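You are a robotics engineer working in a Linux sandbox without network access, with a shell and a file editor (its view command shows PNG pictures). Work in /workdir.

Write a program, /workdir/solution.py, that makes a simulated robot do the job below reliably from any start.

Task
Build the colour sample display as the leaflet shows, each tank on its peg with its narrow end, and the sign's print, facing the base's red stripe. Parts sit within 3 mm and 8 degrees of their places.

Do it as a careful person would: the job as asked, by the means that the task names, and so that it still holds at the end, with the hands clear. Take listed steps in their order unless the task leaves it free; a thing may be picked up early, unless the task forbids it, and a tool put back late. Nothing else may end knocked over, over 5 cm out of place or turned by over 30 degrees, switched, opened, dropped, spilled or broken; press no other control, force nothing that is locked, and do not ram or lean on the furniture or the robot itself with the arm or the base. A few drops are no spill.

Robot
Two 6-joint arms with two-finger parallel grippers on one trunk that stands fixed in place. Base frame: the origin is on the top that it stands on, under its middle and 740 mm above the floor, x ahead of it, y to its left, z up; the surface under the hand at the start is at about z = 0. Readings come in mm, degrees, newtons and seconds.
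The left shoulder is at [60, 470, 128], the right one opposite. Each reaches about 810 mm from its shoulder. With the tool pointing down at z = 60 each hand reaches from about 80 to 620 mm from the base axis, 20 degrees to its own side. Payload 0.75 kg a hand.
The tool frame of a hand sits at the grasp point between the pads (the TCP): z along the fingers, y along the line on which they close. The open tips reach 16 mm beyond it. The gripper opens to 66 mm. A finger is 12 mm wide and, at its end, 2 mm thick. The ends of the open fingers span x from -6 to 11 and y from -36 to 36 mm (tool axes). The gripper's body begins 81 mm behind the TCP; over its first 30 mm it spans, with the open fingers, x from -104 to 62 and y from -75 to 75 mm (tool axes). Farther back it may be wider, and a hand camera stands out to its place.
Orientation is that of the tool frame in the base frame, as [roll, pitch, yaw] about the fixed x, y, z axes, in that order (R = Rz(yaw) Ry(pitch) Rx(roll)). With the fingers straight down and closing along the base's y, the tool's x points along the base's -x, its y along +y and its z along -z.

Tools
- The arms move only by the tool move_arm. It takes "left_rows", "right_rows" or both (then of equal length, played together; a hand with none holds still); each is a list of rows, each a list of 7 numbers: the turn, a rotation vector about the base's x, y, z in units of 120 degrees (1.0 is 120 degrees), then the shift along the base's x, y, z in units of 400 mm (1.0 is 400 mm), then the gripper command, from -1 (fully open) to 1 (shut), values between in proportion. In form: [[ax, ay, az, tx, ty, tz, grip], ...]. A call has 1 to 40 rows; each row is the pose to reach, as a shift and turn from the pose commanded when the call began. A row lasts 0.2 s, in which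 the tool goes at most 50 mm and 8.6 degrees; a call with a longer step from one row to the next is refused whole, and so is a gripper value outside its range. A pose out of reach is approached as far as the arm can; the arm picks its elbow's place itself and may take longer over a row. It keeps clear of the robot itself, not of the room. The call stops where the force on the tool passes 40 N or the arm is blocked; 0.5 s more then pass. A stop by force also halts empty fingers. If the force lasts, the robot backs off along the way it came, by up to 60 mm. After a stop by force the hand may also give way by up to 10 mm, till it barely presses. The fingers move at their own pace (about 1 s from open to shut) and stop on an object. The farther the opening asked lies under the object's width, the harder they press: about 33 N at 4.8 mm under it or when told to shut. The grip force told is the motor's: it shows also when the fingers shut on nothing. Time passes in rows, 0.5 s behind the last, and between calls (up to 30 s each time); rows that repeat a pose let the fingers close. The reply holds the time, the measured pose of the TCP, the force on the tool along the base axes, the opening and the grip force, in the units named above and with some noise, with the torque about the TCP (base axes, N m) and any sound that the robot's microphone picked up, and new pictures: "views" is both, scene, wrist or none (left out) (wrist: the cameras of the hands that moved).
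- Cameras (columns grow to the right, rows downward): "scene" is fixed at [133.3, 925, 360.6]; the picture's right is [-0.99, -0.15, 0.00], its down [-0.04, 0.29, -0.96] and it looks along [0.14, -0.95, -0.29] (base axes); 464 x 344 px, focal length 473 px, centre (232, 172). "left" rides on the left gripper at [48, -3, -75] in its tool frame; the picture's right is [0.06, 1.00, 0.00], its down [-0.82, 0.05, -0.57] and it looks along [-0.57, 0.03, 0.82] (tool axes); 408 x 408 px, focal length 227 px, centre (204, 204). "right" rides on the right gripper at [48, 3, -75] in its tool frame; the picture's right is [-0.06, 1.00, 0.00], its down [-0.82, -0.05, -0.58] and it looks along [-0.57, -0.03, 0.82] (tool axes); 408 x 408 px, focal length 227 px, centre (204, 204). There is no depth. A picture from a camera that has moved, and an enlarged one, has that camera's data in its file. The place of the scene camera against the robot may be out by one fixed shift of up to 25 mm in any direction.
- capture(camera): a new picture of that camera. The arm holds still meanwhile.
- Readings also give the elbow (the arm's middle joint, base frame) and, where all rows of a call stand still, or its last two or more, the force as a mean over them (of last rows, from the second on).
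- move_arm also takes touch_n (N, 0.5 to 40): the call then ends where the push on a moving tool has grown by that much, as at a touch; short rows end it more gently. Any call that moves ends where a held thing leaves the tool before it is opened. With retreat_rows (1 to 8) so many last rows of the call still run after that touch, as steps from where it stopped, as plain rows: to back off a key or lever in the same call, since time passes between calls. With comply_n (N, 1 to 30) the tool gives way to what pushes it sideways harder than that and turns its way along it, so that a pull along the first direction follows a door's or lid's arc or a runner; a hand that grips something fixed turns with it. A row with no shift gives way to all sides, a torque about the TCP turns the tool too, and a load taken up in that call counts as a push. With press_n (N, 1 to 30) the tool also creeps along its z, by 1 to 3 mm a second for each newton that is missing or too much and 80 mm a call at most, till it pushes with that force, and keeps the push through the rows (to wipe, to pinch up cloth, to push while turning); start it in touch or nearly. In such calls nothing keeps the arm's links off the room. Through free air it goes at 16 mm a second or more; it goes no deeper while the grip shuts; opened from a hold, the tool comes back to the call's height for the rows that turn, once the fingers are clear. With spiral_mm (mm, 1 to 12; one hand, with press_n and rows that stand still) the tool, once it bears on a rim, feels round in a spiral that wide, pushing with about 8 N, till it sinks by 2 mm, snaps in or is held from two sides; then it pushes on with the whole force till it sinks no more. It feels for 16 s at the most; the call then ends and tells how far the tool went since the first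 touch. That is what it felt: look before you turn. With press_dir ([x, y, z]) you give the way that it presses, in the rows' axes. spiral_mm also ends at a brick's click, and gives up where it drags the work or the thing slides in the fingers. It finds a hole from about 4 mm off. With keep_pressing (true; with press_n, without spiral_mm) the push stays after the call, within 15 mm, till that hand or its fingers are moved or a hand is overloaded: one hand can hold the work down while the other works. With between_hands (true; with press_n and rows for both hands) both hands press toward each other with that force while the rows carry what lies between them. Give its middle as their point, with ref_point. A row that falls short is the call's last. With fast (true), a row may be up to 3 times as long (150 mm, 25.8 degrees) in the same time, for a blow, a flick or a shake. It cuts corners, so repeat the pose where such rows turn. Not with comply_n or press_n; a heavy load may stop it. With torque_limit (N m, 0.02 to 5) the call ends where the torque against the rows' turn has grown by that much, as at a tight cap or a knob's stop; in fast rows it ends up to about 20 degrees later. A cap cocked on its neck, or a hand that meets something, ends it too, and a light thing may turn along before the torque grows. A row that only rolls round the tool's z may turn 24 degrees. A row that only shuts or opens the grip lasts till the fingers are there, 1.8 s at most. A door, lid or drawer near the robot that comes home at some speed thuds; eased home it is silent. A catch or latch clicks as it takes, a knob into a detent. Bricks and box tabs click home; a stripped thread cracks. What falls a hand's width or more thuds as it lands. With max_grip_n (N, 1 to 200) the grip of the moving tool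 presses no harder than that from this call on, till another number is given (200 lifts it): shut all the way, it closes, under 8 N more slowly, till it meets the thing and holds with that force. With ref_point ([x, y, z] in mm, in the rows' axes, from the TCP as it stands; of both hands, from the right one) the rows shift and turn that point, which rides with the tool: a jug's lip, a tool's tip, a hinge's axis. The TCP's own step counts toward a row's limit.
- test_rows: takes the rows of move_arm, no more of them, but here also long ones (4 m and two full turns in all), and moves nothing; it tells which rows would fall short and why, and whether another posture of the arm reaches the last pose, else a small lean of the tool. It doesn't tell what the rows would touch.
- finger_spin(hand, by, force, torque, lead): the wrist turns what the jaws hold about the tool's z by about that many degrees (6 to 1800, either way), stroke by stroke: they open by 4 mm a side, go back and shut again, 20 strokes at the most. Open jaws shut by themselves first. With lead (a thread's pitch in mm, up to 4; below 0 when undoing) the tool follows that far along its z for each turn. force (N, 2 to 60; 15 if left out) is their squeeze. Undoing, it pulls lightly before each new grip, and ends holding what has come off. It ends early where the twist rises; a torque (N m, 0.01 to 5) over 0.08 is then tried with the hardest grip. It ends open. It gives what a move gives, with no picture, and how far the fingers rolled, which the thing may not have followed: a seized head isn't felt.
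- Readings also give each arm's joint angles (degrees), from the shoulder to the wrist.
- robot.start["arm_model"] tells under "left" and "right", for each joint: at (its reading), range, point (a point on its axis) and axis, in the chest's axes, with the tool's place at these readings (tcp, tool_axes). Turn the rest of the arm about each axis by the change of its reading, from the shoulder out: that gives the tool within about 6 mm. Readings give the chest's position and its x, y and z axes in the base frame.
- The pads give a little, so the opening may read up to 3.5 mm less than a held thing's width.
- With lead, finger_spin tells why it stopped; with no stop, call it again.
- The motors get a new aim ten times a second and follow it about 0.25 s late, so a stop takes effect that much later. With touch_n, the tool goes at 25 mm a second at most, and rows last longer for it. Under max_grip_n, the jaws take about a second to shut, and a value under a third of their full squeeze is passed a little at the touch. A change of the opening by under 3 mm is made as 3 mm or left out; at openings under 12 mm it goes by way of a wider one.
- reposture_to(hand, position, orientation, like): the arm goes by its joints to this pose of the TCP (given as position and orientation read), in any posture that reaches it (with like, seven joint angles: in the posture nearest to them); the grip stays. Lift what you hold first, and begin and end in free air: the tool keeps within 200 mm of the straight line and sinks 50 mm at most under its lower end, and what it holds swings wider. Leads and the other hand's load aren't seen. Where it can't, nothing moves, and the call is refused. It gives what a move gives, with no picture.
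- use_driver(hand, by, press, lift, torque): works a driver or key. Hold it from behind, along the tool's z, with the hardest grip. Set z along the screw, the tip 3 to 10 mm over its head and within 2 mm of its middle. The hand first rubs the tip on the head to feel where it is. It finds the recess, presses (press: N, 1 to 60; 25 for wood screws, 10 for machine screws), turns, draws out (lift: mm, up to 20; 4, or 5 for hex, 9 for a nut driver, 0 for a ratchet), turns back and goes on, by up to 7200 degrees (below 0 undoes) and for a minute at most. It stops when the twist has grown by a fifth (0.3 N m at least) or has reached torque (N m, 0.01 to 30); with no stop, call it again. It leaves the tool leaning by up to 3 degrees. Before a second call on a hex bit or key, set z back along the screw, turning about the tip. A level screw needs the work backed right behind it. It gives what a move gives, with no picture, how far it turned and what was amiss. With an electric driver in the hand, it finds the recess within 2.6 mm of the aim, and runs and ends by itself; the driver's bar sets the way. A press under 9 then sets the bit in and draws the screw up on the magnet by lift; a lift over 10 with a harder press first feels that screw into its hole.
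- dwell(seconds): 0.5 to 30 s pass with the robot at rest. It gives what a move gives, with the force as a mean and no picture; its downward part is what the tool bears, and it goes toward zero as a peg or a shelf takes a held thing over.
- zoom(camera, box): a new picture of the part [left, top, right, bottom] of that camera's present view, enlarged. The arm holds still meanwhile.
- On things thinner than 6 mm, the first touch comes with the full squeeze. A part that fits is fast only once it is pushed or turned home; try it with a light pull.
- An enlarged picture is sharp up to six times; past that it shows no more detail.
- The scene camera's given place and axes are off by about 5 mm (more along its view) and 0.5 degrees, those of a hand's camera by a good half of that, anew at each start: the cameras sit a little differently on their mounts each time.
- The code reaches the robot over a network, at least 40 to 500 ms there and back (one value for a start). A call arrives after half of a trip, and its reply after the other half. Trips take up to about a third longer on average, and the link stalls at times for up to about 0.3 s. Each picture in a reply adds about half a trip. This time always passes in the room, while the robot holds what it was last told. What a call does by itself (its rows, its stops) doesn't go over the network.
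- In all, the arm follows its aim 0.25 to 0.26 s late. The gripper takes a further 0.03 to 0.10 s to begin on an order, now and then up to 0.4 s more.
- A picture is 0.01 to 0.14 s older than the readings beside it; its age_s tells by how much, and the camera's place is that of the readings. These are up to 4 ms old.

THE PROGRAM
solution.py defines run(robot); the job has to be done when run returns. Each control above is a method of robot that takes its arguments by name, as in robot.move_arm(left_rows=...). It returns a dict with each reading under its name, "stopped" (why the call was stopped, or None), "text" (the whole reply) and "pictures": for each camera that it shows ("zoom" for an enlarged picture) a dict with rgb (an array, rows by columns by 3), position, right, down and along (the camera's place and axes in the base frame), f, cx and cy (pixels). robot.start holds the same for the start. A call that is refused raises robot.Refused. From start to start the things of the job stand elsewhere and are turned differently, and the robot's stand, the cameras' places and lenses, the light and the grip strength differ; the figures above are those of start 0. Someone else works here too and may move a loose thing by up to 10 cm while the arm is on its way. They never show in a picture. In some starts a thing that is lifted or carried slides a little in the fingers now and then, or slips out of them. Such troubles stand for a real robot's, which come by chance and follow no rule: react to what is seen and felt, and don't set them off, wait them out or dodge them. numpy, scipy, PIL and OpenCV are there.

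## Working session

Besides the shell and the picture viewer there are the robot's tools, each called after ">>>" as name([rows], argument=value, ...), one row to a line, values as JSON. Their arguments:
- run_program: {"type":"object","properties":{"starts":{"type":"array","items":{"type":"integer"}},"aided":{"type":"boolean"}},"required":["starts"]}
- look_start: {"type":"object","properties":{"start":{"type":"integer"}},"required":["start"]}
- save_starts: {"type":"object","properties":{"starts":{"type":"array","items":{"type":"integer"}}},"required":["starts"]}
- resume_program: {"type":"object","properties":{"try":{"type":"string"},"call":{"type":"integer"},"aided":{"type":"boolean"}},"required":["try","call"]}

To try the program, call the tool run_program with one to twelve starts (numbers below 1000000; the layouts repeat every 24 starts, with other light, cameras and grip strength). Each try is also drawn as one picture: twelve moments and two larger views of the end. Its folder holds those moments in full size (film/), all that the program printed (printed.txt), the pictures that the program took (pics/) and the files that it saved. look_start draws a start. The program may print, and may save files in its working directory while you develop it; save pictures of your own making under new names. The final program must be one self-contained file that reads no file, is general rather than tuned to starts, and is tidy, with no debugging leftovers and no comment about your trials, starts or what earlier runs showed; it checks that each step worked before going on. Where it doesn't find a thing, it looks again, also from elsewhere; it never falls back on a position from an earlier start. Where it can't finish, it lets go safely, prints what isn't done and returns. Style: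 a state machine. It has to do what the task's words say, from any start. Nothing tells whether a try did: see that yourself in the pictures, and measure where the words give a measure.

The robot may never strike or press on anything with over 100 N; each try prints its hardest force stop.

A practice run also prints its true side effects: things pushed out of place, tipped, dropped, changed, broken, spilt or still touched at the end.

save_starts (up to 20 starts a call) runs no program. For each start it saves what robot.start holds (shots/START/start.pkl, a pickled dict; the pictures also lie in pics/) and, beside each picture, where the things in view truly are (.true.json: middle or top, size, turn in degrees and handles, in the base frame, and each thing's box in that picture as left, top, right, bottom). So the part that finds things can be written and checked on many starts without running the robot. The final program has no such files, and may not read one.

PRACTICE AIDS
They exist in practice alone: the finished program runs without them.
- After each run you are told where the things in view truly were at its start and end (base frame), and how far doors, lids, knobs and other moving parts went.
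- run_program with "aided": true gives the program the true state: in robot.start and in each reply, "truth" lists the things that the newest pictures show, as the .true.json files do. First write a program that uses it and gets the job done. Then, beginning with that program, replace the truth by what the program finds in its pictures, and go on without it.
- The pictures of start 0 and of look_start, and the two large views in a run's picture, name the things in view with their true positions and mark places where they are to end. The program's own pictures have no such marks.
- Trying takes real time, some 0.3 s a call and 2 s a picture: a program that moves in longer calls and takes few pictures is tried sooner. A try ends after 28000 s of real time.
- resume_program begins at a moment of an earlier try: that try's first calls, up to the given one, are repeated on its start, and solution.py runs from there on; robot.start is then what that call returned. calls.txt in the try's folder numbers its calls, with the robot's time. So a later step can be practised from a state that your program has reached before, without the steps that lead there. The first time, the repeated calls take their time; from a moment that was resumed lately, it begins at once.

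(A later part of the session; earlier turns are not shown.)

```bash
cd /workdir && ls . src dev && wc -l src/* && cat src/a_geom.py src/b_shapes.py
```

```text
.:
dev
pics
runs
shots
solution.py
src
start0
tmp

dev:
build.py
c1.py
c2.py
c3.py
d1.py
d2.py
d3.py
e1.py
ed.py
f1.py
f2.py
fake.py
g1.py
g2.py
g3.py
g_base.py
g_panel.py
g_shelf.py
g_tank.py
k0.py
l1.py
lib.py
log.py
m1.py
mkres.py
p1.py
p2.py
q1.py
q2.py
r1.py
r10.py
r11.py
r2.py
r3.py
r4.py
r5.py
r6.py
r7.py
r8.py
r9.py
rec.py
replay.py
res.py
s1.py
s2.py
s3.py
s4.py
s5.py
sm.py
t1.py
t2.py
t3.py
t4.py
t5.py
t6.py
t7.py
v0.py
x1.py
x2.py
x3.py
x4.py
x5.py
x6.py
x7.py
y1.py

src:
a_geom.py
b_shapes.py
c_fit.py
d_arm.py
e_find.py
f_cell.py
g_calibrate.py
h_scout.py
i_plan.py
j_gauge.py
k_hands.py
l_builder.py
   115 src/a_geom.py
   211 src/b_shapes.py
   282 src/c_fit.py
   309 src/d_arm.py
   153 src/e_find.py
   195 src/f_cell.py
    57 src/g_calibrate.py
   249 src/h_scout.py
   225 src/i_plan.py
   143 src/j_gauge.py
   170 src/k_hands.py
   153 src/l_builder.py
  2262 total
"""Builds the colour sample display with two soft arms and their hand cameras.

The arms first calibrate themselves on the base. Every part is then found by its colour, measured by fitting its
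outline, picked, measured again against its seat, crept into place and checked. Builder holds the state machine.
"""
import collections
import copy
import itertools

import cv2
import numpy as np
from scipy.linalg import block_diag, eigh
from scipy.optimize import least_squares
from scipy.spatial import ConvexHull
from scipy.spatial.transform import Rotation

cv2.setNumThreads(1)

# ----------------------------------------------------------------------------------------------
# Rigid motions. A pose is a 4x4 matrix, lengths are in mm, angles in degrees.
# ----------------------------------------------------------------------------------------------
X, Y, Z = np.eye(3)
RAD = np.pi / 180


def turn_about(axis, angle):
    angle = np.asarray(angle) * RAD
    i, j = (axis + 1) % 3, (axis + 2) % 3
    R = np.zeros(angle.shape + (3, 3))
    R[..., axis, axis] = 1
    R[..., i, i] = R[..., j, j] = np.cos(angle)
    R[..., j, i] = np.sin(angle)
    R[..., i, j] = -R[..., j, i]
    return R


def rx(angle):
    return turn_about(0, angle)


def ry(angle):
    return turn_about(1, angle)


def rz(angle):
    return turn_about(2, angle)


def pose(p=(0, 0, 0), R=np.eye(3)):
    T = np.zeros(np.broadcast_shapes(np.shape(p)[:-1], R.shape[:-2]) + (4, 4))
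    T[..., :3, :3], T[..., :3, 3], T[..., 3, 3] = R, p, 1
    return T


def inv(T):
    return np.linalg.inv(T)


def apply(T, points):
    shift = T[:3, 3] if T.ndim == 2 else T[:, None, :3, 3]
    return np.asarray(points, float) @ np.swapaxes(T[..., :3, :3], -1, -2) + shift


def nudge(T, x):
    """T turned by x[:3] about its own origin and shifted by x[3:], both in the outer axes."""
    return pose(T[:3, 3] + x[3:], Rotation.from_rotvec(x[:3], degrees=True).as_matrix() @ T[:3, :3])


def motion(x, origin):
    """The motion that turns by x[:3] about origin and shifts by x[3:]."""
    return nudge(pose(origin), x) @ pose(-origin)


def difference(A, B):
    """The x for which nudge(B, x) is A."""
    turn = Rotation.from_matrix(A[..., :3, :3] @ np.swapaxes(B[..., :3, :3], -1, -2)).as_rotvec(degrees=True)
    return np.concatenate([turn, A[..., :3, 3] - B[..., :3, 3]], -1)


def shifted(T, shift):
    return pose(shift) @ T


def norm(v):
    return float(np.linalg.norm(v))


def unit(v):
    return v / (np.linalg.norm(v, axis=-1, keepdims=True) + 1e-12)


def yaw_of(T):
    return np.degrees(np.arctan2(T[1, 0] - T[0, 1], T[0, 0] + T[1, 1]))


def tilt_of(T):
    return np.degrees(np.arccos(np.clip(T[2, 2], -1, 1)))


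def play(T, turn, shift, frame=None):
    """Spread of the pose T: rows of turns and shifts about the axes and origin of frame (else the outer axes)."""
    frame = pose(T[:3, 3]) if frame is None else frame
    axes = frame[:3, :3].T
    turns = axes * np.broadcast_to(turn, 3)[:, None]
    shifts = axes * np.broadcast_to(shift, 3)[:, None]
    return np.block([[turns, np.cross(turns * RAD, T[:3, 3] - frame[:3, 3])], [np.zeros((3, 3)), shifts]])


def grid(*axes):
    return np.array(list(itertools.product(*axes)), float)


def upright(yaw, lean=0.0, roll=0.0):
    """Tool axes with the fingers down and the camera looking towards yaw; lean tips the fingers that way."""
    return rz(yaw) @ ry(-lean) @ rx(roll) @ np.diag([-1.0, 1, -1])


# ----------------------------------------------------------------------------------------------
# The shapes of the things. All parts stand square to the base when built: the stripe is at -y.
# ----------------------------------------------------------------------------------------------
def ring(corners):
    corners = np.asarray(corners, float)
    return list(zip(corners, np.roll(corners, -1, 0)))


def rectangle(x, y, z, half_x, half_y):
    return np.array([(x + i * half_x, y + j * half_y, z) for i, j in ((-1, -1), (1, -1), (1, 1), (-1, 1))], float)


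def rounded(z, half_x, half_y, radius):
    """The straight pieces of a rectangle with rounded corners."""
    return ([((radius - half_x, s * half_y, z), (half_x - radius, s * half_y, z)) for s in (-1, 1)]
            + [((s * half_x, radius - half_y, z), (s * half_x, half_y - radius, z)) for s in (-1, 1)])


def prism(near, far):
    return ring(near) + ring(far) + list(zip(near, far))


def stud(x, y, z, half_y, height):
    """Edges and corners of a tab or peg with a chamfered end."""
    foot, neck = rectangle(x, y, z, 3, half_y), rectangle(x, y, z + height - 2 * np.sign(height), 3, half_y)
    end = rectangle(x, y, z + height, 1.6, half_y - 1.4)
    return ring(end) + ring(neck) + list(zip(foot, neck)), np.vstack([foot, neck, end])


class Shape:
    """Straight edges to look for, and convex solids (given by their corners) that hide and block."""

    def __init__(self, edges, solids):
        self.edges, self.solids = np.array(edges, float).reshape(-1, 2, 3), solids
        self.corners = np.vstack(solids)
        self.box = grid(*zip(self.corners.min(0), self.corners.max(0)))
        self.middle = self.box.mean(0)
        hulls = [ConvexHull(solid) for solid in solids]
        faces = [np.unique(hull.equations.round(4), axis=0) for hull in hulls]
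        self.planes = np.array([face[np.arange(max(map(len, faces))) % len(face)] for face in faces])
        skin = np.vstack([np.linspace(a, b, int(norm(b - a) / 9) + 2) for hull in hulls
                          for triangle in hull.points[hull.simplices] for a, b in ring(triangle)])
        skin = np.vstack([self.corners, skin])
        self.skin = skin[np.unique(np.floor(skin / 6), axis=0, return_index=True)[1]]
        runs = self.edges[:, 1] - self.edges[:, 0]
        pieces = np.clip(np.linalg.norm(runs, axis=1) * 3, 6, 500).astype(int)
        self.owner = np.repeat(np.arange(len(runs)), pieces)
        self.first = np.cumsum(pieces) - pieces
        share = (np.arange(pieces.sum()) - self.first[self.owner] + 0.5) / pieces[self.owner]
        self.points = self.edges[self.owner, 0] + share[:, None] * runs[self.owner]
        self.steps = (runs / pieces[:, None])[self.owner]

    def edge_points(self, view, T, spacing):
        """Points along the edges, about spacing pixels apart and off the corners, with their tangents."""
        lengths = np.linalg.norm(view.project(apply(T, self.points + self.steps / 2))
                                 - view.project(apply(T, self.points - self.steps / 2)), axis=1)
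        lengths = np.clip(lengths, 1e-6, 50)
        run = np.cumsum(lengths)
        run -= (run - lengths)[self.first][self.owner]
        total = np.add.reduceat(lengths, self.first)[self.owner]
        centred = (run - total / 2) / spacing
        keep = np.floor(centred) > np.floor(centred - lengths / spacing)
        keep &= abs(run - lengths / 2 - total / 2) < total / 2 - 2.5
        return self.points[keep], unit(self.steps[keep])

    def distances(self, points):
        """No more than the distance of each point from the shape; negative inside."""
        heights = points @ self.planes[:, :, :3].reshape(-1, 3).T + self.planes[:, :, 3].ravel()
        return heights.reshape((len(points),) + self.planes.shape[:2]).max(2).min(1)


class Tank(Shape):
    """A smooth egg with a flat bottom: its edges are its silhouette and the rim of the filler cap."""

    def __init__(self):
        angle = (np.arange(64) + 0.5) * np.pi / 32
        c, s = np.cos(angle), np.sin(angle)
        wide = c > 0
        x = 14.75 * np.sign(s) * abs(s) ** np.where(wide, 0.8, 0.93)
        y = np.where(wide, 17.5, -34.5) * abs(c) ** np.where(wide, 0.8, 1.25)
        rings = [np.c_[0.96 * x, 0.977 * (8.5 + y), 0 * x]]
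        for rise in (0, 0.25, 0.45, 0.65, 0.85, 1.05, 1.25, 1.42):
            k = np.cos(rise)
            rings.append(np.c_[x * k ** 0.64, 11.3 - 2.8 * k + y * k ** np.where(wide, 0.74, 0.63),
                               np.full(64, 6.65 + 19.6 * np.sin(rise))])
        self.surface = np.vstack(rings)
        self.cap = np.c_[4.15 * c, 9.8 + 4.15 * s, np.full(64, 27)][::2]
        super().__init__([], [np.array(rings)[[0, 2, 5, 7]][:, [0, 7, 16, 25, 31, 38, 47, 56]].reshape(-1, 3)])

    def edge_points(self, view, T, spacing):
        points, tangents = [], []
        facing = unit(view.eye - T[:3, 3]) @ T[:3, 2] > 0.4
        for cloud in [self.surface] + [self.cap] * bool(facing):
            uv = np.clip(view.project(apply(T, cloud)), -2000, 2000)
            a = cv2.convexHull(uv.astype(np.float32), returnPoints=False)[:, 0]
            b = np.roll(a, -1)
            lengths = np.linalg.norm(uv[b] - uv[a], axis=1) + 1e-9
            ends = np.cumsum(lengths)
            marks = np.arange(0, ends[-1], spacing)
            i = np.searchsorted(ends, marks)
            points.append(cloud[b[i]] + ((ends[i] - marks) / lengths[i])[:, None] * (cloud[a[i]] - cloud[b[i]]))
            tangents.append(unit(cloud[b[i]] - cloud[a[i]]))
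        return np.vstack(points), np.vstack(tangents)


class Group(Shape):
    """Several bodies, given as (shape, pose), taken as one."""

    def __init__(self, members):
        self.members = members
        super().__init__([], [apply(T, solid) for shape, T in members for solid in shape.solids])

    def edge_points(self, view, T, spacing):
        pieces = [(P, *shape.edge_points(view, T @ P, spacing)) for shape, P in self.members]
        return (np.vstack([apply(P, points) for P, points, _ in pieces]),
                np.vstack([tangents @ P[:3, :3].T for P, _, tangents in pieces]))


def base_shape(open_slots):
    edges = rounded(0, 140, 88, 6) + rounded(-20, 140, 88, 6) + ring(rectangle(0, -78.6, 0.5, 128.7, 5.7))
    for x in open_slots:
        edges += ring(rectangle(x, 8, 0, 3.6, 40.6))
    return Shape(edges, [grid((-140, 140), (-88, 88), (-20, 0))])


def panel_shape():
    profile = np.array([(0, 39, 0), (0, 73, 0), (0, 73, 104), (0, 64, 104), (0, 63.1, 102.5), (0, 63.1, 76),
                        (0, 58.9, 76), (0, 58.9, 102.5), (0, 58, 104), (0, 49, 104), (0, 49, 68), (0, -13, 68),
                        (0, -13, 30), (0, -73, 30), (0, -73, 0), (0, -41, 0)])
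    edges = [(a + x * X, b + x * X) for a, b in zip(profile, profile[1:]) for x in (-3, 3)]
    edges += [(corner - 3 * X, corner + 3 * X) for corner in profile]
    solids = [grid((-3, 3), ys, (0, top)) for ys, top in
              (((-73, 73), 30), ((-13, 73), 68), ((49, 73), 76), ((49, 58.9), 104), ((63.1, 73), 104))]
    for tab in ((-45, 30, 9, 8), (19, 68, 9, 8), (-1, 0, 40, -13)):
        more, solid = stud(0, *tab)
        edges, solids = edges + more, solids + [solid]
    return Shape(edges, solids)


def shelf_shape():
    edges, solids = rounded(0, 127, 28, 3) + rounded(-6, 127, 28, 3), [grid((-127, 127), (-28, 28), (-6, 0))]
    for x in (-114, 114):
        edges += ring(rectangle(x, 0, 0, 3.6, 9.6))
    for x in PEGS:
        more, solid = stud(x, 0, 0, 8, 8.4)
        edges, solids = edges + more + ring(solid[:4]), solids + [solid]
    return Shape(edges, solids)


def sign_shape():
    bar = [(-105, -1.7, 29.6), (105, -1.7, 29.6), (105, -1.7, 34), (-105, -1.7, 34)]
    return Shape(prism(rectangle(0, 0, 0, 125, 1.5), rectangle(0, 0, 72, 125, 1.5)) + ring(bar),
                 [grid((-125, 125), (-1.5, 1.5), (0, 72))])


def leaflet_shape():
    sheet = np.array([(-210, 0, 3), (210, 0, 3), (210, 183, 264), (-210, 183, 264)])
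    return Shape(ring(sheet), [np.vstack([sheet, sheet + (0, 3, -2), rectangle(0, 190, 0, 210, 3)])])


def solid_shape(*solids):
    return Shape([], list(solids))


# The leaflet's rows of tanks, from left to right for someone who faces the stripe.
UPPER_ROW, LOWER_ROW = ('blue', 'purple', 'black', 'white'), ('red', 'orange', 'yellow', 'green')
PEGS, SLOTS = (-81, -27, 27, 81), (-114, 114)
BASE, PANEL, SHELF, SIGN, TANK = base_shape(SLOTS), panel_shape(), shelf_shape(), sign_shape(), Tank()
LEAFLET = leaflet_shape()
RACK = Shape(ring(rectangle(0, 0, 0, 62, 137)), [grid((-62, 62), (-137, 137), (-18, 0))])
BASE_TOP, RACK_TOP = 20.0, 18.0
IN_RACK = pose((0, 9, 0)), pose((-45, 9, 0)), pose((45, 0, -14), rz(90))

# The room: the corners of the table at their farthest, and what stands on it besides the job.
TABLE = np.array([(-60, -700), (800, 520)])
OCTAGON = np.array([(np.cos(angle), np.sin(angle), 0) for angle in (np.arange(8) + 0.5) * np.pi / 4])
FIXTURES = solid_shape(grid((-150, 55), (-55, 55), (0, 800)),
                       *(np.vstack([radius * OCTAGON + (60, y, z) for z in (0, top)])
                         for y in (-470, 470) for radius, top in ((112, 22), (66, 100))))

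# The hand, in tool axes. A finger's y counts from its gripping face.
PAD, TIP = np.array([4.0, 0, 11]), 15.5
FINGER = np.array([(x, y, z) for z, xs, ys in ((TIP, (-1.5, 9.5), (0, 2)), (0, (-7.5, 12.5), (0, 8)),
                                               (-20, (-16, 17.5), (1.5, 18)), (-40, (-23, 25), (3, 26)),
                                               (-55, (-28, 30.5), (4, 28.5)), (-75, (-21, 21), (4, 28.5)))
                   for x in xs for y in ys])
HAND_BOXES = (((-20, 20), (-78, 78), (-107, -75)), ((20, 60), (-12, 12), (-92, -71)),
              ((-118, -36), (-25, 25), (-145, -95)), ((-38, 32), (-32, 32), (-235, -107)))
FOREARM_BOX, UPPER_ARM_BOX = ((-35, 35), (-38, 38), (0, 300)), ((-30, 85), (-45, 45), (-128, 330))


def fingers_at(opening, corners=FINGER):
    return [(corners + opening / 2 * Y) * (1, side, 1) for side in (-1, 1)]


def packed(box):
    """Spheres (x, y, z, radius) that fill a box."""
    radius = 0.6 * min(high - low for low, high in box)
    axes = [np.linspace(low + 0.7 * radius, high - 0.7 * radius, int((high - low) / radius - 0.4) + 1)
            if high - low > 2 * radius else [(low + high) / 2] for low, high in box]
    return grid(*axes, [radius])


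FINGER_SKIN = np.vstack([np.linspace(FINGER[k], FINGER[k + 4], 4, endpoint=False) for k in range(20)])
HAND_SPHERES = np.vstack([packed(box) for box in HAND_BOXES])
HAND_BODY = solid_shape(*(grid(*box) for box in HAND_BOXES))
ONE_FINGER = solid_shape(FINGER)
LINKS = [(solid_shape(grid(*box)), packed(box)) for box in (UPPER_ARM_BOX, FOREARM_BOX)]
ELBOW_SPHERES = LINKS[0][1][LINKS[0][1][:, 2] > 150]
```

```bash
cd /workdir && cat src/c_fit.py src/d_arm.py
```

```text
# ----------------------------------------------------------------------------------------------
# Pictures, and fitting a known shape to their edges
# ----------------------------------------------------------------------------------------------
BINS = 8
POINTS_ALIKE = 6  # so many neighbours along an edge share their error


def sample(image, uv):
    uv = uv.astype(np.float32)
    return cv2.remap(image, uv[..., 0], uv[..., 1], cv2.INTER_CUBIC, borderMode=cv2.BORDER_REPLICATE)


class Camera:
    """An arm's camera at the joint vector q: its pose T, and as blind what the robot itself hides."""

    def __init__(self, arm, q, picture=None):
        picture = picture or arm.robot.start['pictures'][arm.name]
        self.arm, self.q, self.f = arm, q, picture['f']
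        self.stance = arm.opening, arm.other.q, arm.other.opening
        self.centre = np.array([picture['cx'], picture['cy']]) - 0.5
        self.size = np.array(picture['rgb'].shape[1::-1])
        self.follow_calibration()

    def follow_calibration(self):
        self.T = self.arm.camera_at(self.q)
        self.blind = cv2.dilate(self.mask(self.arm.covers(self.q, *self.stance)), np.ones((5, 5), np.uint8))

    @property
    def eye(self):
        return self.T[:3, 3]

    def moved(self, M):
        camera = copy.copy(self)
        camera.T = M @ self.T
        return camera

    def project(self, points):
        local = (np.asarray(points, float) - self.eye) @ self.T[:3, :3]
        return local[..., :2] / np.maximum(local[..., 2:], 1e-2) * self.f + self.centre

    def mask(self, solids):
        """The pixels that these convex solids, given by their corners, take up."""
        mask = np.zeros(self.size[::-1], np.uint8)
        for corners in solids:
            depth = (corners - self.eye) @ self.T[:3, 2] - 4
            front, behind = corners[depth > 0], corners[depth <= 0]
            if len(front):
                share = depth[depth > 0, None] / (depth[depth > 0, None] - depth[depth <= 0])
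                cuts = front[:, None] + share[..., None] * (behind - front[:, None])
                uv = np.clip(self.project(np.vstack([front, cuts.reshape(-1, 3)])), -30000, 30000)
                cv2.fillConvexPoly(mask, cv2.convexHull(np.round(uv).astype(np.int32)), 1)
        return mask

    def jacobian(self, points, origin):
        """How the pixels of points move when their body is nudged about origin: (n, 2, 6)."""
        local = (points - self.eye) @ self.T[:3, :3]
        axes, depth = self.T[:3, :3].T, local[:, 2, None, None]
        shift = self.f / depth * (axes[:2] - local[:, :2, None] / depth * axes[2])
        return np.concatenate([np.cross((points - origin)[:, None], shift) * RAD, shift], 2)

    def rays(self, uv):
        xy = (np.asarray(uv, float) - self.centre) / self.f
        return np.concatenate([xy, np.ones(xy.shape[:-1] + (1,))], -1) @ self.T[:3, :3].T

    def on_plane(self, uv, height):
        rays = self.rays(uv)
        return self.eye + rays * ((height - self.eye[2]) / np.minimum(rays[..., 2:], -1e-3))

    def sees(self, points, margin=4):
        uv = self.project(points)
        inside = ((uv >= margin) & (uv <= self.size - 1 - margin)).all(-1)
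        u, v = np.moveaxis(np.where(inside[..., None], uv, 0).round().astype(int), -1, 0)
        return inside & (self.blind[v, u] == 0) & ((points - self.eye) @ self.T[:3, 2] > 10)


class View(Camera):
    """A camera with the picture that it has just taken."""

    def __init__(self, arm, picture):
        super().__init__(arm, arm.q, picture)
        self.rgb = picture['rgb']
        self.image = cv2.GaussianBlur(16 * np.sqrt(self.rgb.astype(np.float32) + 6), (0, 0), 0.8)
        gx, gy = (cv2.Sobel(self.image, cv2.CV_32F, *d) / 8 for d in ((1, 0), (0, 1)))
        strongest = (gx ** 2 + gy ** 2).argmax(2)[..., None]
        self.gx, self.gy = (np.take_along_axis(g, strongest, 2)[..., 0] for g in (gx, gy))
        self.noise = max(0.35, float(np.percentile(np.hypot(self.gx, self.gy), 35)))
        self.distances = self.hues = self.shade = None

    def edge_distances(self):
        """Per direction of its normal, the distance to the nearest edge: (weak/strong, BINS, rows, cols)."""
        if self.distances is None:
            direction = np.arctan2(self.gy, self.gx) / np.pi * BINS
            gx, gy = (self.gx * 64).astype(np.int16), (self.gy * 64).astype(np.int16)
            self.distances = np.empty((2, BINS) + self.blind.shape, np.uint8)
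            for level, limit in enumerate((1.0 + 2 * self.noise, 4.5 + 2 * self.noise)):
                edges = (cv2.Canny(gx, gy, 48 * limit, 64 * limit, L2gradient=True) > 0) & (self.blind == 0)
                for k in range(BINS):
                    mine = edges & (abs((direction - k + BINS / 2) % BINS - BINS / 2) < 0.9)
                    distance = cv2.distanceTransform((~mine).astype(np.uint8), cv2.DIST_L2, 5)
                    self.distances[level, k] = 4 * np.minimum(distance, 63)
        return self.distances

    def edges_across(self, uv, normals, reach):
        """Along each normal: where the likeliest edge within reach lies, and how clear it is (0..1)."""
        steps = np.arange(-reach - 1, reach + 1.01, 0.5)
        along = normals[:, None] * steps[:, None] + uv[:, None]
        side = normals[:, None, ::-1] * [-2, 2]
        profile = sum(sample(self.image, along + k * side) for k in (-1, 0, 1)) / 3
        slope = np.linalg.norm(profile[:, 2:] - profile[:, :-2], axis=2)
        middle, steps = slope[:, 1:-1], steps[2:-2]
        peaks = (middle >= slope[:, 2:]) & (middle > slope[:, :-2])
        best = (peaks * np.sqrt(middle) * np.exp(-(steps / (0.75 * reach)) ** 2)).argmax(1)
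        rows = np.arange(len(uv))
        a, b, c = (slope[rows, best + k] for k in range(3))
        offset = steps[best] + np.clip(0.25 * (a - c) / (a - 2 * b + c - 1e-9), -0.25, 0.25)
        floor = 0.8 + 2 * self.noise
        return offset, peaks[rows, best] * np.clip((b - floor) / (1.5 * floor), 0, 1)


def unhidden(points, eye, bodies):
    """Which points can be seen from eye past the solids of the bodies, given as (shape, pose)."""
    clear = np.ones(len(points), bool)
    for shape, T in bodies:
        back = inv(T)
        local, origin = apply(back, points), apply(back, eye)
        ways = unit(local - origin)
        aside = np.linalg.norm(np.cross(ways, shape.middle - origin), axis=1)
        close = np.flatnonzero(clear & (aside < norm(shape.box[0] - shape.middle)))
        local = local[close]
        near = local @ shape.planes[:, :, :3].reshape(-1, 3).T + shape.planes[:, :, 3].ravel() + 0.1
        near = near.reshape((len(local),) + shape.planes.shape[:2])
        far = shape.planes[:, :, :3] @ origin + shape.planes[:, :, 3] + 0.1
        crossing = near / (near - far + 1e-12)
        enter = np.where(near > far, crossing, 0).max(2, initial=0)
        leave = np.where(near < far, crossing, 1).min(2, initial=1)
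        clear[close] = ~(enter < leave).any(1)
    return clear


def outline(view, shape, T, others, spacing):
    """The shape's edge points that the view should show, in the shape's frame, with their normals there."""
    points, tangents = shape.edge_points(view, T, spacing)
    world = apply(T, points)
    keep = np.flatnonzero(view.sees(world))
    keep = keep[unhidden(world[keep], view.eye, [(shape, T), *others])]
    along = view.project(world[keep] + 0.01 * tangents[keep] @ T[:3, :3].T) - view.project(world[keep])
    return points[keep], unit(along[:, ::-1] * [-1, 1])


class Fit:
    """A fitted pose T, its covariance, and the share of the expected edge points that were found.

    loose is the nudge against which the fewest of the expected points were found, and weakest their share.
    """

    def __init__(self, T, covariance, agreement, loose=None, weakest=1.0):
        self.T, self.covariance, self.loose, self.weakest = T, covariance, loose, weakest
        self.found = float(agreement.sum())
        self.quality, self.score = self.found / (len(agreement) + 4), 2 * self.found - len(agreement)


def edge_misses(view, shape, T, others, reach, origin):
    """For each point of the outline: how a nudge about origin moves it, how far off its edge lies, and how clearly."""
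    points, normals = outline(view, shape, T, others, 4)
    if not len(points):
        return np.zeros((0, 6)), np.zeros(0), np.zeros(0)
    world = apply(T, points)
    return (np.einsum('ni,nij->nj', normals, view.jacobian(world, origin)),
            *view.edges_across(view.project(world), normals, reach))


def robust_step(misses, information, away, reach):
    """One Gauss-Newton step that disregards stray edges, its Hessian, and how well each point then agrees."""
    J, offset, weight = map(np.concatenate, zip(*misses))
    step = np.zeros(len(away))
    for scale in np.geomspace(reach, reach / 4, 5):
        robust = weight / (1 + ((offset - J @ step) / scale) ** 2) ** 2
        hessian = (J.T * robust) @ J + information
        step = np.linalg.solve(hessian, J.T @ (robust * offset) - information @ away)
    return step, hessian, np.sqrt(weight) * np.exp(-((offset - J @ step) / 1.3) ** 4)


def information_of(spread):
    return np.linalg.inv(spread.T @ spread + 1e-6 * np.eye(6))


def refine(views, shape, T, prior, spread, others=(), reaches=(5, 3, 2, 2)):
    """Draws the outline onto the edges next to it, tied loosely to the prior pose."""
    for reach in reaches:
        misses = [edge_misses(view, shape, T, others, reach, T[:3, 3]) for view in views]
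        step, hessian, agreement = robust_step(misses, information_of(spread), difference(T, prior), reach)
        T = nudge(T, step)
    J, known = np.vstack([J for J, _, _ in misses]), information_of(spread)
    shares, ways = eigh((J.T * agreement) @ J + 20 * known, J.T @ J + 20 * known)
    loose = ways[:, 0] / np.sqrt(ways[:, 0] @ known @ ways[:, 0])
    return Fit(T, np.linalg.inv(hessian), agreement, loose, shares[0])


def relate(sightings, spreads, x, origin, reaches):
    """Refines several small motions x about origin at once, each tied to nought by its spread.

    A sighting is (view, shape, pose, what may hide it, the sign with which each motion shifts it in that view).
    Returns the motions, their covariance, and for each sighting how well its points agree.
    """
    information = POINTS_ALIKE * block_diag(*map(information_of, spreads))
    for reach in reaches:
        misses = []
        for view, shape, T, others, signs in sightings:
            J, *seen = edge_misses(view, shape, motion(signs @ x, origin) @ T, others, reach, origin)
            misses.append((np.kron(signs, J), *seen))
        step, hessian, agreement = robust_step(misses, information, x.ravel(), reach)
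        x = x + step.reshape(x.shape)
    ends = np.cumsum([len(J) for J, _, _ in misses])
    return x, POINTS_ALIKE * np.linalg.inv(hessian), np.split(agreement, ends[:-1])


def search(views, shape, T, spread, others, rng):
    """A few well-separated poses within the spread at which the outline meets edges of its direction."""
    probes, across = [], []
    for view in views:
        points, normals = outline(view, shape, T, others, 4)
        pick = rng.permutation(len(points))[:300 // len(views)]
        if len(pick):
            world = apply(T, points[pick])
            direction = np.round(np.arctan2(normals[pick, 1], normals[pick, 0]) / np.pi * BINS).astype(int) % BINS
            probes.append((view, view.project(world), view.jacobian(world, T[:3, 3]) @ spread.T, direction))
            across.append(np.einsum('ni,nij->nj', normals[pick], probes[-1][2]))
    if not probes:
        return [T]
    flow, across = np.concatenate([probe[2] for probe in probes]).reshape(-1, len(spread)), np.vstack(across)
    metric = flow.T @ flow / len(across)
    gains, modes = np.linalg.eigh(metric)
    gains = np.sqrt(np.maximum(gains, 1e-9))
    leverage = (across * np.linalg.solve(across.T @ across + 30 * np.eye(len(spread)), across.T).T).sum(1)
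    weights = (0.25 / len(across) + 0.25 * leverage / (leverage.sum() + 1e-9)).astype(np.float32)

    def score(z, blur):
        closeness = np.exp(-0.5 * (np.arange(256) / 4 / blur) ** 2).astype(np.float32)
        marks = []
        for view, uv, J, direction in probes:
            moved = (z @ J.reshape(-1, len(spread)).T).reshape(len(z), -1, 2) + uv + 0.5
            u, v = (np.clip(moved[..., k], 0, view.size[k] - 1).astype(int) for k in range(2))
            marks.append(closeness[view.edge_distances()[:, direction, v, u]].sum(0))
        return np.hstack(marks) @ weights - 0.006 * (z ** 2).sum(1)

    def leaders(z, blur, count):
        z, chosen = z[np.argsort(-score(z, blur))], []
        while len(z) and len(chosen) < count:
            chosen.append(z[0])
            gap = z - z[0]
            z = z[((gap @ metric) * gap).sum(1) > (1.2 * blur) ** 2]
        return np.array(chosen)

    blur = np.clip(gains[-1] / 2.5, 1.5, 12)
    z = leaders(np.vstack([np.zeros(len(spread)), 1.2 * rng.standard_normal((1500, len(spread)))]), blur, 12)
    for blur in np.geomspace(blur, 1.2, 6):
        jitter = rng.standard_normal((len(z), 70, len(spread))) * np.minimum(0.55 * blur / gains, 0.5)
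        z = leaders(np.vstack([z, (z[:, None] + jitter @ modes.T).reshape(-1, len(spread))]), blur, 10)
    values = score(z, blur)
    return [nudge(T, x) for x in z[values > values[0] - 0.12][:4] @ spread]


def locate(views, shape, T, spread, others=(), enough=0.8):
    """The best fit of the shape within the spread round T."""
    def merit(fit):
        away = difference(fit.T, T)
        return fit.quality + 0.1 * fit.weakest - 0.002 * away @ information_of(spread) @ away

    def improved(fit, centre, ways):
        starts = search(views, shape, centre, ways, others, rng)
        return max([fit] + [refine(views, shape, start, T, spread, others, (4, 2, 2)) for start in starts], key=merit)

    best, rng = refine(views, shape, T, T, spread, others), np.random.default_rng(0)
    if best.quality < enough:
        best = improved(best, T, spread)
    if best.quality < enough:
        best = improved(best, best.T, spread / 2)
    if best.weakest < 0.4:
        best = improved(best, best.T, 3 * best.loose[None])
    return best


# ----------------------------------------------------------------------------------------------
# The arms: kinematics, calibration, and moving soft joints precisely
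# ----------------------------------------------------------------------------------------------
UPPER_ARM, FOREARM, HAND = np.array([59.55, 0, 300]), 300.0, 199.8
LOW, HIGH = np.array([-60, -42, 21, -100, 14, -171]), np.array([115, 72, 164, 100, 122, 171])
PARKED = np.array([14.0, -22, 100, 0, 102, 0])
SAG = np.array([0, 0.16, 0.10, 0.6, 0.2, 0.1])
TRAIL = np.array([0.31, 0.6, 0.45, 0.15, 0.16, 0.4])
FRICTION = np.array([0.25, 0.58, 0.33, 0.05, 0.08, 0.18])
MOST_SLACK, MOST_TURN = np.array([0.5, 2.0, 0.9, 0.6, 0.4, 0.4]), 0.7
TOUCH_FORCE, PRESS_FORCE = 2.0, 7.0
< truncated 69 characters > 0.06, 0.2, 0.3, 0.3, [3.5] * 3]
UNCALIBRATED_SLOP, MAX_OPENING = 25.0, 66.0
ROW_SHIFT, ROW_TURN, MAX_ROWS = 38.0, 8.0, 40


class Setback(Exception):
    """A step could not be made or did not work."""


def camera_pose(picture):
    u, _, vt = np.linalg.svd(np.array([picture['right'], picture['down'], picture['along']], float).T)
    return pose(picture['position'], u @ vt)


def line(A, B, step=12.0):
    """Poses from A (left out) to B along a straight line."""
    x = difference(B, A)
    count = int(max(norm(x[3:]) / step, norm(x[:3]) / 5)) + 1
    return np.array([nudge(A, x * (k + 1) / count) for k in range(count)])


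class Arm:
    """One arm. Joint vectors q are as the motors read them; poses are true ones, after calibration."""

    def __init__(self, robot, name):
        self.robot, self.name = robot, name
        self.side = 1 if name == 'right' else -1
        self.shoulder = np.array(robot.start['arm_model'][name]['point'][1]) + robot.start['chest position']
        self.errors, self.slop = np.zeros(len(ERROR_SPREAD)), UNCALIBRATED_SLOP
        self.read(robot.start)
        picture = robot.start['pictures'][name]
        self.nominal_mount = inv(self.forward(self.q)) @ camera_pose(picture)
        self.f, self.pixels = picture['f'], len(picture['rgb'])
        self.aim, self.grip = self.resting_aim(self.q), -1.0
        self.other = self.wood = self.part = self.hold = self.grasp = self.way_out = None

    # Kinematics. These take one pose or joint vector, or an array of them.
    def frames(self, q):
        """The frames of the upper arm, the forearm and the tool."""
        q = np.asarray(q).T
        upper = pose(self.shoulder, rz(self.side * q[0]) @ ry(q[1]))
        fore = upper @ pose(UPPER_ARM, ry(q[2]))
        wrist = fore @ pose(FOREARM * Z, rz(self.side * q[3]) @ ry(q[4]) @ rz(self.side * q[5]))
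        return upper, fore, wrist @ pose(HAND * Z)

    def forward(self, q):
        return self.frames(q)[2]

    def inverse(self, T):
        x, y, z = (T[..., :3, 3] - HAND * T[..., :3, 2] - self.shoulder).T
        upper, bend = norm(UPPER_ARM), np.arctan2(UPPER_ARM[0], UPPER_ARM[2])
        cosine = (x ** 2 + y ** 2 + z ** 2 - upper ** 2 - FOREARM ** 2) / (2 * upper * FOREARM)
        elbow, waist = np.arccos(np.clip(cosine, -1, 1)), np.arctan2(y, x)
        lift = np.arctan2(np.hypot(x, y), z) - np.arctan2(FOREARM * np.sin(elbow), upper + FOREARM * np.cos(elbow))
        M = ry(-(lift + elbow) / RAD) @ rz(-waist / RAD) @ T[..., :3, :3]
        return np.degrees([self.side * waist, lift - bend, elbow + bend,
                           self.side * np.arctan2(M[..., 1, 2], M[..., 0, 2]), np.arccos(np.clip(M[..., 2, 2], -1, 1)),
                           self.side * np.arctan2(M[..., 2, 1], -M[..., 2, 0])]).T

    def loads(self, q):
        """Roughly the torque of the arm's own weight on each joint, in N m."""
        upper, fore, tool = self.frames(q)
        elbow, wrist = fore[..., :3, 3], tool[..., :3, 3] - HAND * tool[..., :3, 2]
        outward = np.cross(upper[..., :3, 1], Z)
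        twist = 0.9 * np.cross(Z, tool[..., :3, :3] @ [-10, 0, 100])
        about_elbow = (1.35 * (wrist - elbow) * outward + twist * upper[..., :3, 1]).sum(-1)
        about_shoulder = about_elbow + 2.28 * ((elbow - self.shoulder) * outward).sum(-1)
        axes = self.side * fore[..., :3, 2], unit(np.cross(fore[..., :3, 2], tool[..., :3, 2]))
        return 9.81e-3 * np.array([0 * about_elbow, about_shoulder, about_elbow,
                                   *((twist * axis).sum(-1) for axis in axes), 0 * about_elbow]).T

    def resting_aim(self, q):
        return q - SAG * self.loads(q)

    def true_joints(self, q, errors=None):
        """The errors: the camera's mount (6), the joints' offsets (6), their flex under load (4), a shift (3)."""
        errors = self.errors if errors is None else errors
        return q + errors[6:12] + np.r_[0, errors[12:16], 0] * (self.loads(q) - [0, 8, 4, 0, 0, 0])

    def true_frames(self, q, errors=None):
        errors = self.errors if errors is None else errors
        return [pose(errors[16:]) @ T for T in self.frames(self.true_joints(q, errors))]

    def tool_at(self, q):
        return self.true_frames(q)[2]

    def camera_at(self, q, errors=None):
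        errors = self.errors if errors is None else errors
        return self.true_frames(q, errors)[2] @ nudge(self.nominal_mount, errors[:6])

    def joints_for(self, T):
        q = self.inverse(pose(-self.errors[16:]) @ T)
        return 2 * q - self.true_joints(q)

    def room(self, T):
        """How many degrees the tightest joint has to spare at this pose; negative if out of reach."""
        q = self.inverse(pose(-self.errors[16:]) @ T) - self.errors[6:12]
        return np.minimum(q - LOW, HIGH - q).min(-1)

    @property
    def tool(self):
        return self.tool_at(self.q)

    @property
    def mount(self):
        return nudge(self.nominal_mount, self.errors[:6])

    def box_round(self, points):
        """The square of the camera's picture that holds the points, or None if that is nearly all of it."""
        local = apply(inv(self.camera_at(self.q)), points)
        uv = np.clip(local[:, :2] / np.maximum(local[:, 2:], 1) * self.f + self.pixels / 2, 0, self.pixels)
        half = int(max(np.ptp(uv, axis=0).max() / 2 + 8, self.pixels / 12))
        u, v = np.clip((uv.min(0) + uv.max(0)) / 2, half, self.pixels - half).astype(int).tolist()
        return [u - half, v - half, u + half, v + half] if half < 0.45 * self.pixels else None

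    # The room that the arm takes up
    def bodies(self, q=None, opening=None):
        """Its links as (shape, pose), the fingers first."""
        *links, tool = self.true_frames(self.q if q is None else q)
        return hand_bodies(tool, self.opening if opening is None else opening) + [
            (shape, T) for (shape, _), T in zip(LINKS, links)]

    def covers(self, q, opening, other_q, other_opening):
        """The solids of the robot that may be in this arm's picture."""
        bodies = self.bodies(q, opening)
        return [apply(T, solid) for shape, T in bodies[:2] + bodies[3:] + self.other.bodies(other_q, other_opening)
                for solid in shape.solids]

    def spheres(self, qs, opening, load=None):
        """For each joint vector, spheres (x, y, z, radius) over the arm and the points that its hand carries."""
        upper, fore, tool = self.true_frames(qs)
        sets = [(tool, hand_spheres(opening, load) + (0, 0, 0, self.slop)), (fore, LINKS[1][1]), (upper, ELBOW_SPHERES)]
        return np.concatenate([placed(T, spheres) for T, spheres in sets], 1)

    def own_gaps(self, qs, opening, load=None):
        """For each joint vector, the room between the hand with its load and the upper arm."""
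        upper, _, tool = self.frames(qs)
        return gaps(placed(inv(upper) @ tool, hand_spheres(opening, load)), [(LINKS[0][0], np.eye(4))])

    # Moving
    def read(self, reply):
        R = Rotation.from_euler('xyz', reply[self.name + '_orientation'], degrees=True).as_matrix()
        self.q = self.inverse(pose(reply[self.name + '_position'], R))
        self.opening, self.force = reply[self.name + '_opening'], np.array(reply[self.name + '_wrist_force'])

    def send(self, aims, **options):
        """One call through these joint aims."""
        steps = difference(self.forward(aims), self.forward(self.aim)) / ([120] * 3 + [400] * 3)
        rows = [[*map(float, step), self.grip] for step in steps]
        try:
            reply = self.robot.move_arm(**{self.name + '_rows': rows}, **options)
        except self.robot.Refused as refusal:
            raise Setback(str(refusal))
        self.aim = aims[-1]
        trouble = reply['stopped'] or next((reply[key] for key in reply if 'out of reach' in key), None)
        for arm in (self, self.other):
            arm.read(reply)
            if trouble:
                arm.aim = arm.resting_aim(arm.q)
        if trouble:
            raise Setback(trouble)

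    def rows_through(self, aims, speed):
        """Aims along the same way, one row apart at this speed, easing in and out."""
        fine = np.vstack([np.linspace(a, b, int(abs(b - a).max() / 4) + 1, endpoint=False)
                          for a, b in zip(aims, aims[1:])] + [aims[-1:]])
        poses = self.forward(fine)
        steps = difference(poses[1:], poses[:-1])
        cost = np.maximum(np.linalg.norm(steps[:, :3], axis=1) / ROW_TURN,
                          np.linalg.norm(steps[:, 3:], axis=1) / (ROW_SHIFT * speed))
        run = np.r_[0, np.cumsum(cost + 1e-6)]
        ends = np.cumsum(np.r_[0.5, np.ones(int(run[-1] + 0.15)), 0.35])
        return np.array([np.interp(ends / ends[-1] * run[-1], run, joint) for joint in fine.T]).T

    def follow(self, targets, speed=1.0):
        """Moves through joint targets in free air, allowing for sag and friction."""
        way = np.vstack([self.q, targets])
        heading = np.clip(np.diff(way, axis=0) / 0.3, -1, 1)
        rows = self.rows_through(np.vstack([self.aim, self.resting_aim(way[1:]) + TRAIL * heading]), speed)
        for first in range(0, len(rows), MAX_ROWS):
            self.send(rows[first:first + MAX_ROWS])
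        rest = self.resting_aim(self.q)
        sliding = (abs(heading[-1]) == 1) & (abs(self.q - way[0]) > 1)
        self.aim = np.where(sliding, (self.aim + rest + TRAIL * heading[-1]) / 2, self.aim)
        self.aim = np.clip(self.aim, rest - 1.3 * TRAIL, rest + 1.3 * TRAIL)

    def go(self, T, speed=1.0):
        """Moves the tool along a straight line."""
        way = line(self.tool, T)
        if self.room(way).min() < -3:
            raise Setback('out of reach')
        self.follow(self.joints_for(way), speed)

    def creep(self, T, keys, touching=False):
        """One small step that brings the key points (tool axes) to where T has them, sparing joints a reversal."""
        def measure(P):
            points = apply(P, keys) * (1, 1, 0.5) / np.sqrt(len(keys))
            return np.r_[points.ravel(), 0.8 / RAD * P[:3, :3].ravel()]

        if touching:
            turn = difference(T, self.tool)[:3]
            T = motion(np.r_[turn * min(MOST_TURN / norm(turn) - 1, 0), 0, 0, 0], apply(T, keys).mean(0)) @ T
        now = measure(self.tool)
        J = np.array([(measure(P) - now) / 0.01 for P in self.tool_at(self.q + 0.01 * np.eye(6))]).T
        slack, free = self.aim - self.resting_aim(self.q), np.ones(6, bool)
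        for _ in range(3):
            step = np.linalg.solve(J.T @ J * np.outer(free, free) + 0.1 * np.eye(6), free * (J.T @ (measure(T) - now)))
            free &= (step * slack >= 0) | (abs(step) * np.linalg.norm(J, axis=0) > 0.4)
        step = step * free * min(1, 5 / (abs(step).max() + 1e-9))
        step += np.sign(step) * np.maximum(FRICTION - slack * np.sign(step), 0)
        if touching:
            step += np.clip(slack, -MOST_SLACK, MOST_SLACK) - slack
        self.send(self.rows_through(np.array([self.aim, self.aim + step]), 0.25))
        if not touching:
            rest = self.resting_aim(self.q)
            self.aim = np.clip(self.aim, rest - 1.5 * FRICTION, rest + 1.5 * FRICTION)

    def misses(self, T, keys, up):
        """How far the key points are aside from where T has them, as vectors, and how far above."""
        errors = apply(self.tool, keys) - apply(T, keys)
        return errors - np.outer(errors @ up, up), (errors @ up).mean()

    def settle(self, T, keys, up, tolerance):
        """Creeps down onto T, against the direction up, or until it is borne. Returns how far off the keys end."""
        free = max(self.force @ up, 3)
        for steps_left in range(9, -1, -1):
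            aside, above = self.misses(T, keys, up)
            aside = np.linalg.norm(aside, axis=1).max()
            there = aside < tolerance * (1 + 0.4 * (steps_left < 5)) and -2.5 < above < 1.5
            if there or not steps_left or self.force @ up > free + PRESS_FORCE:
                return max(aside, abs(above))
            height = max(above - max(2, 0.55 * above), 0 if aside < 1.5 * tolerance else 1.2)
            self.creep(shifted(T, height * up), keys)

    def press(self, T, keys):
        """Creeps down to T until something bears the hand, giving way to what guides it from the side."""
        first, free, stalls = self.misses(T, keys, Z)[1], np.clip(self.force[2], 3, 7), 0
        for _ in range(16):
            aside, above = self.misses(T, keys, Z)
            if above < -1.5 or stalls == 2 or self.force[2] > free + PRESS_FORCE:
                break
            inside = first - above > 5
            given = inside * aside.mean(0) / max(norm(aside.mean(0)), 1)
            self.creep(shifted(T, given + max(above - (3.5 if inside else 2.2), -2.5) * Z), keys, touching=True)
            borne = above - self.misses(T, keys, Z)[1] < 0.6 and self.force[2] > free + TOUCH_FORCE
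            stalls = stalls + 1 if borne else 0

    def relax(self):
        """Takes the push off whatever the hand bears on."""
        rest = self.resting_aim(self.q)
        self.send(self.rows_through(np.array([self.aim, np.clip(self.aim, rest - FRICTION, rest + FRICTION)]), 0.25))

    def set_opening(self, opening):
        grip = float(np.clip(1 - 2 * opening / MAX_OPENING, -1, 1))
        if grip != self.grip:
            self.grip = grip
            self.send(self.aim[None])

    def grips(self, width):
        """Whether the shut fingers have something of that width between them."""
        return self.grip == 1 and abs(self.opening + 1 - width) < min(0.47 * width, 3.5)


def hand_bodies(tool, opening):
    mirror = np.diag([1.0, -1, 1])
    return [(ONE_FINGER, tool @ pose(side * opening / 2 * Y, R)) for side, R in ((-1, mirror), (1, np.eye(3)))] + [
        (HAND_BODY, tool)]


def hand_spheres(opening, load=None):
    points = np.vstack(fingers_at(opening, FINGER_SKIN) + ([] if load is None else [load]))
    return np.vstack([HAND_SPHERES, np.c_[points, np.zeros(len(points))]])


def placed(poses, spheres):
    radii = np.broadcast_to(spheres[:, 3:], (len(poses), len(spheres), 1))
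    return np.concatenate([apply(poses, spheres[:, :3]), radii], 2)


def gaps(spheres, bodies, most=30.0):
    """For each set of spheres, the least distance to the bodies, up to most."""
    flat = spheres.reshape(-1, 4)
    least = np.full(len(flat), most)
    low, high = (flat[:, :3] + side * (flat[:, 3:] + most) for side in (-1, 1))
    low, high = np.ascontiguousarray(low.T), np.ascontiguousarray(high.T)
    for shape, T in bodies:
        box = apply(T, shape.box)
        near = np.flatnonzero(((low < box.max(0)[:, None]) & (high > box.min(0)[:, None])).all(0))
        if len(near):
            distances = shape.distances(apply(inv(T), flat[near, :3])) - flat[near, 3]
            least[near] = np.minimum(least[near], distances)
    return least.reshape(spheres.shape[:2]).min(1)


def heights(spheres):
    return (spheres[..., 2] - spheres[..., 3]).min(1)
```

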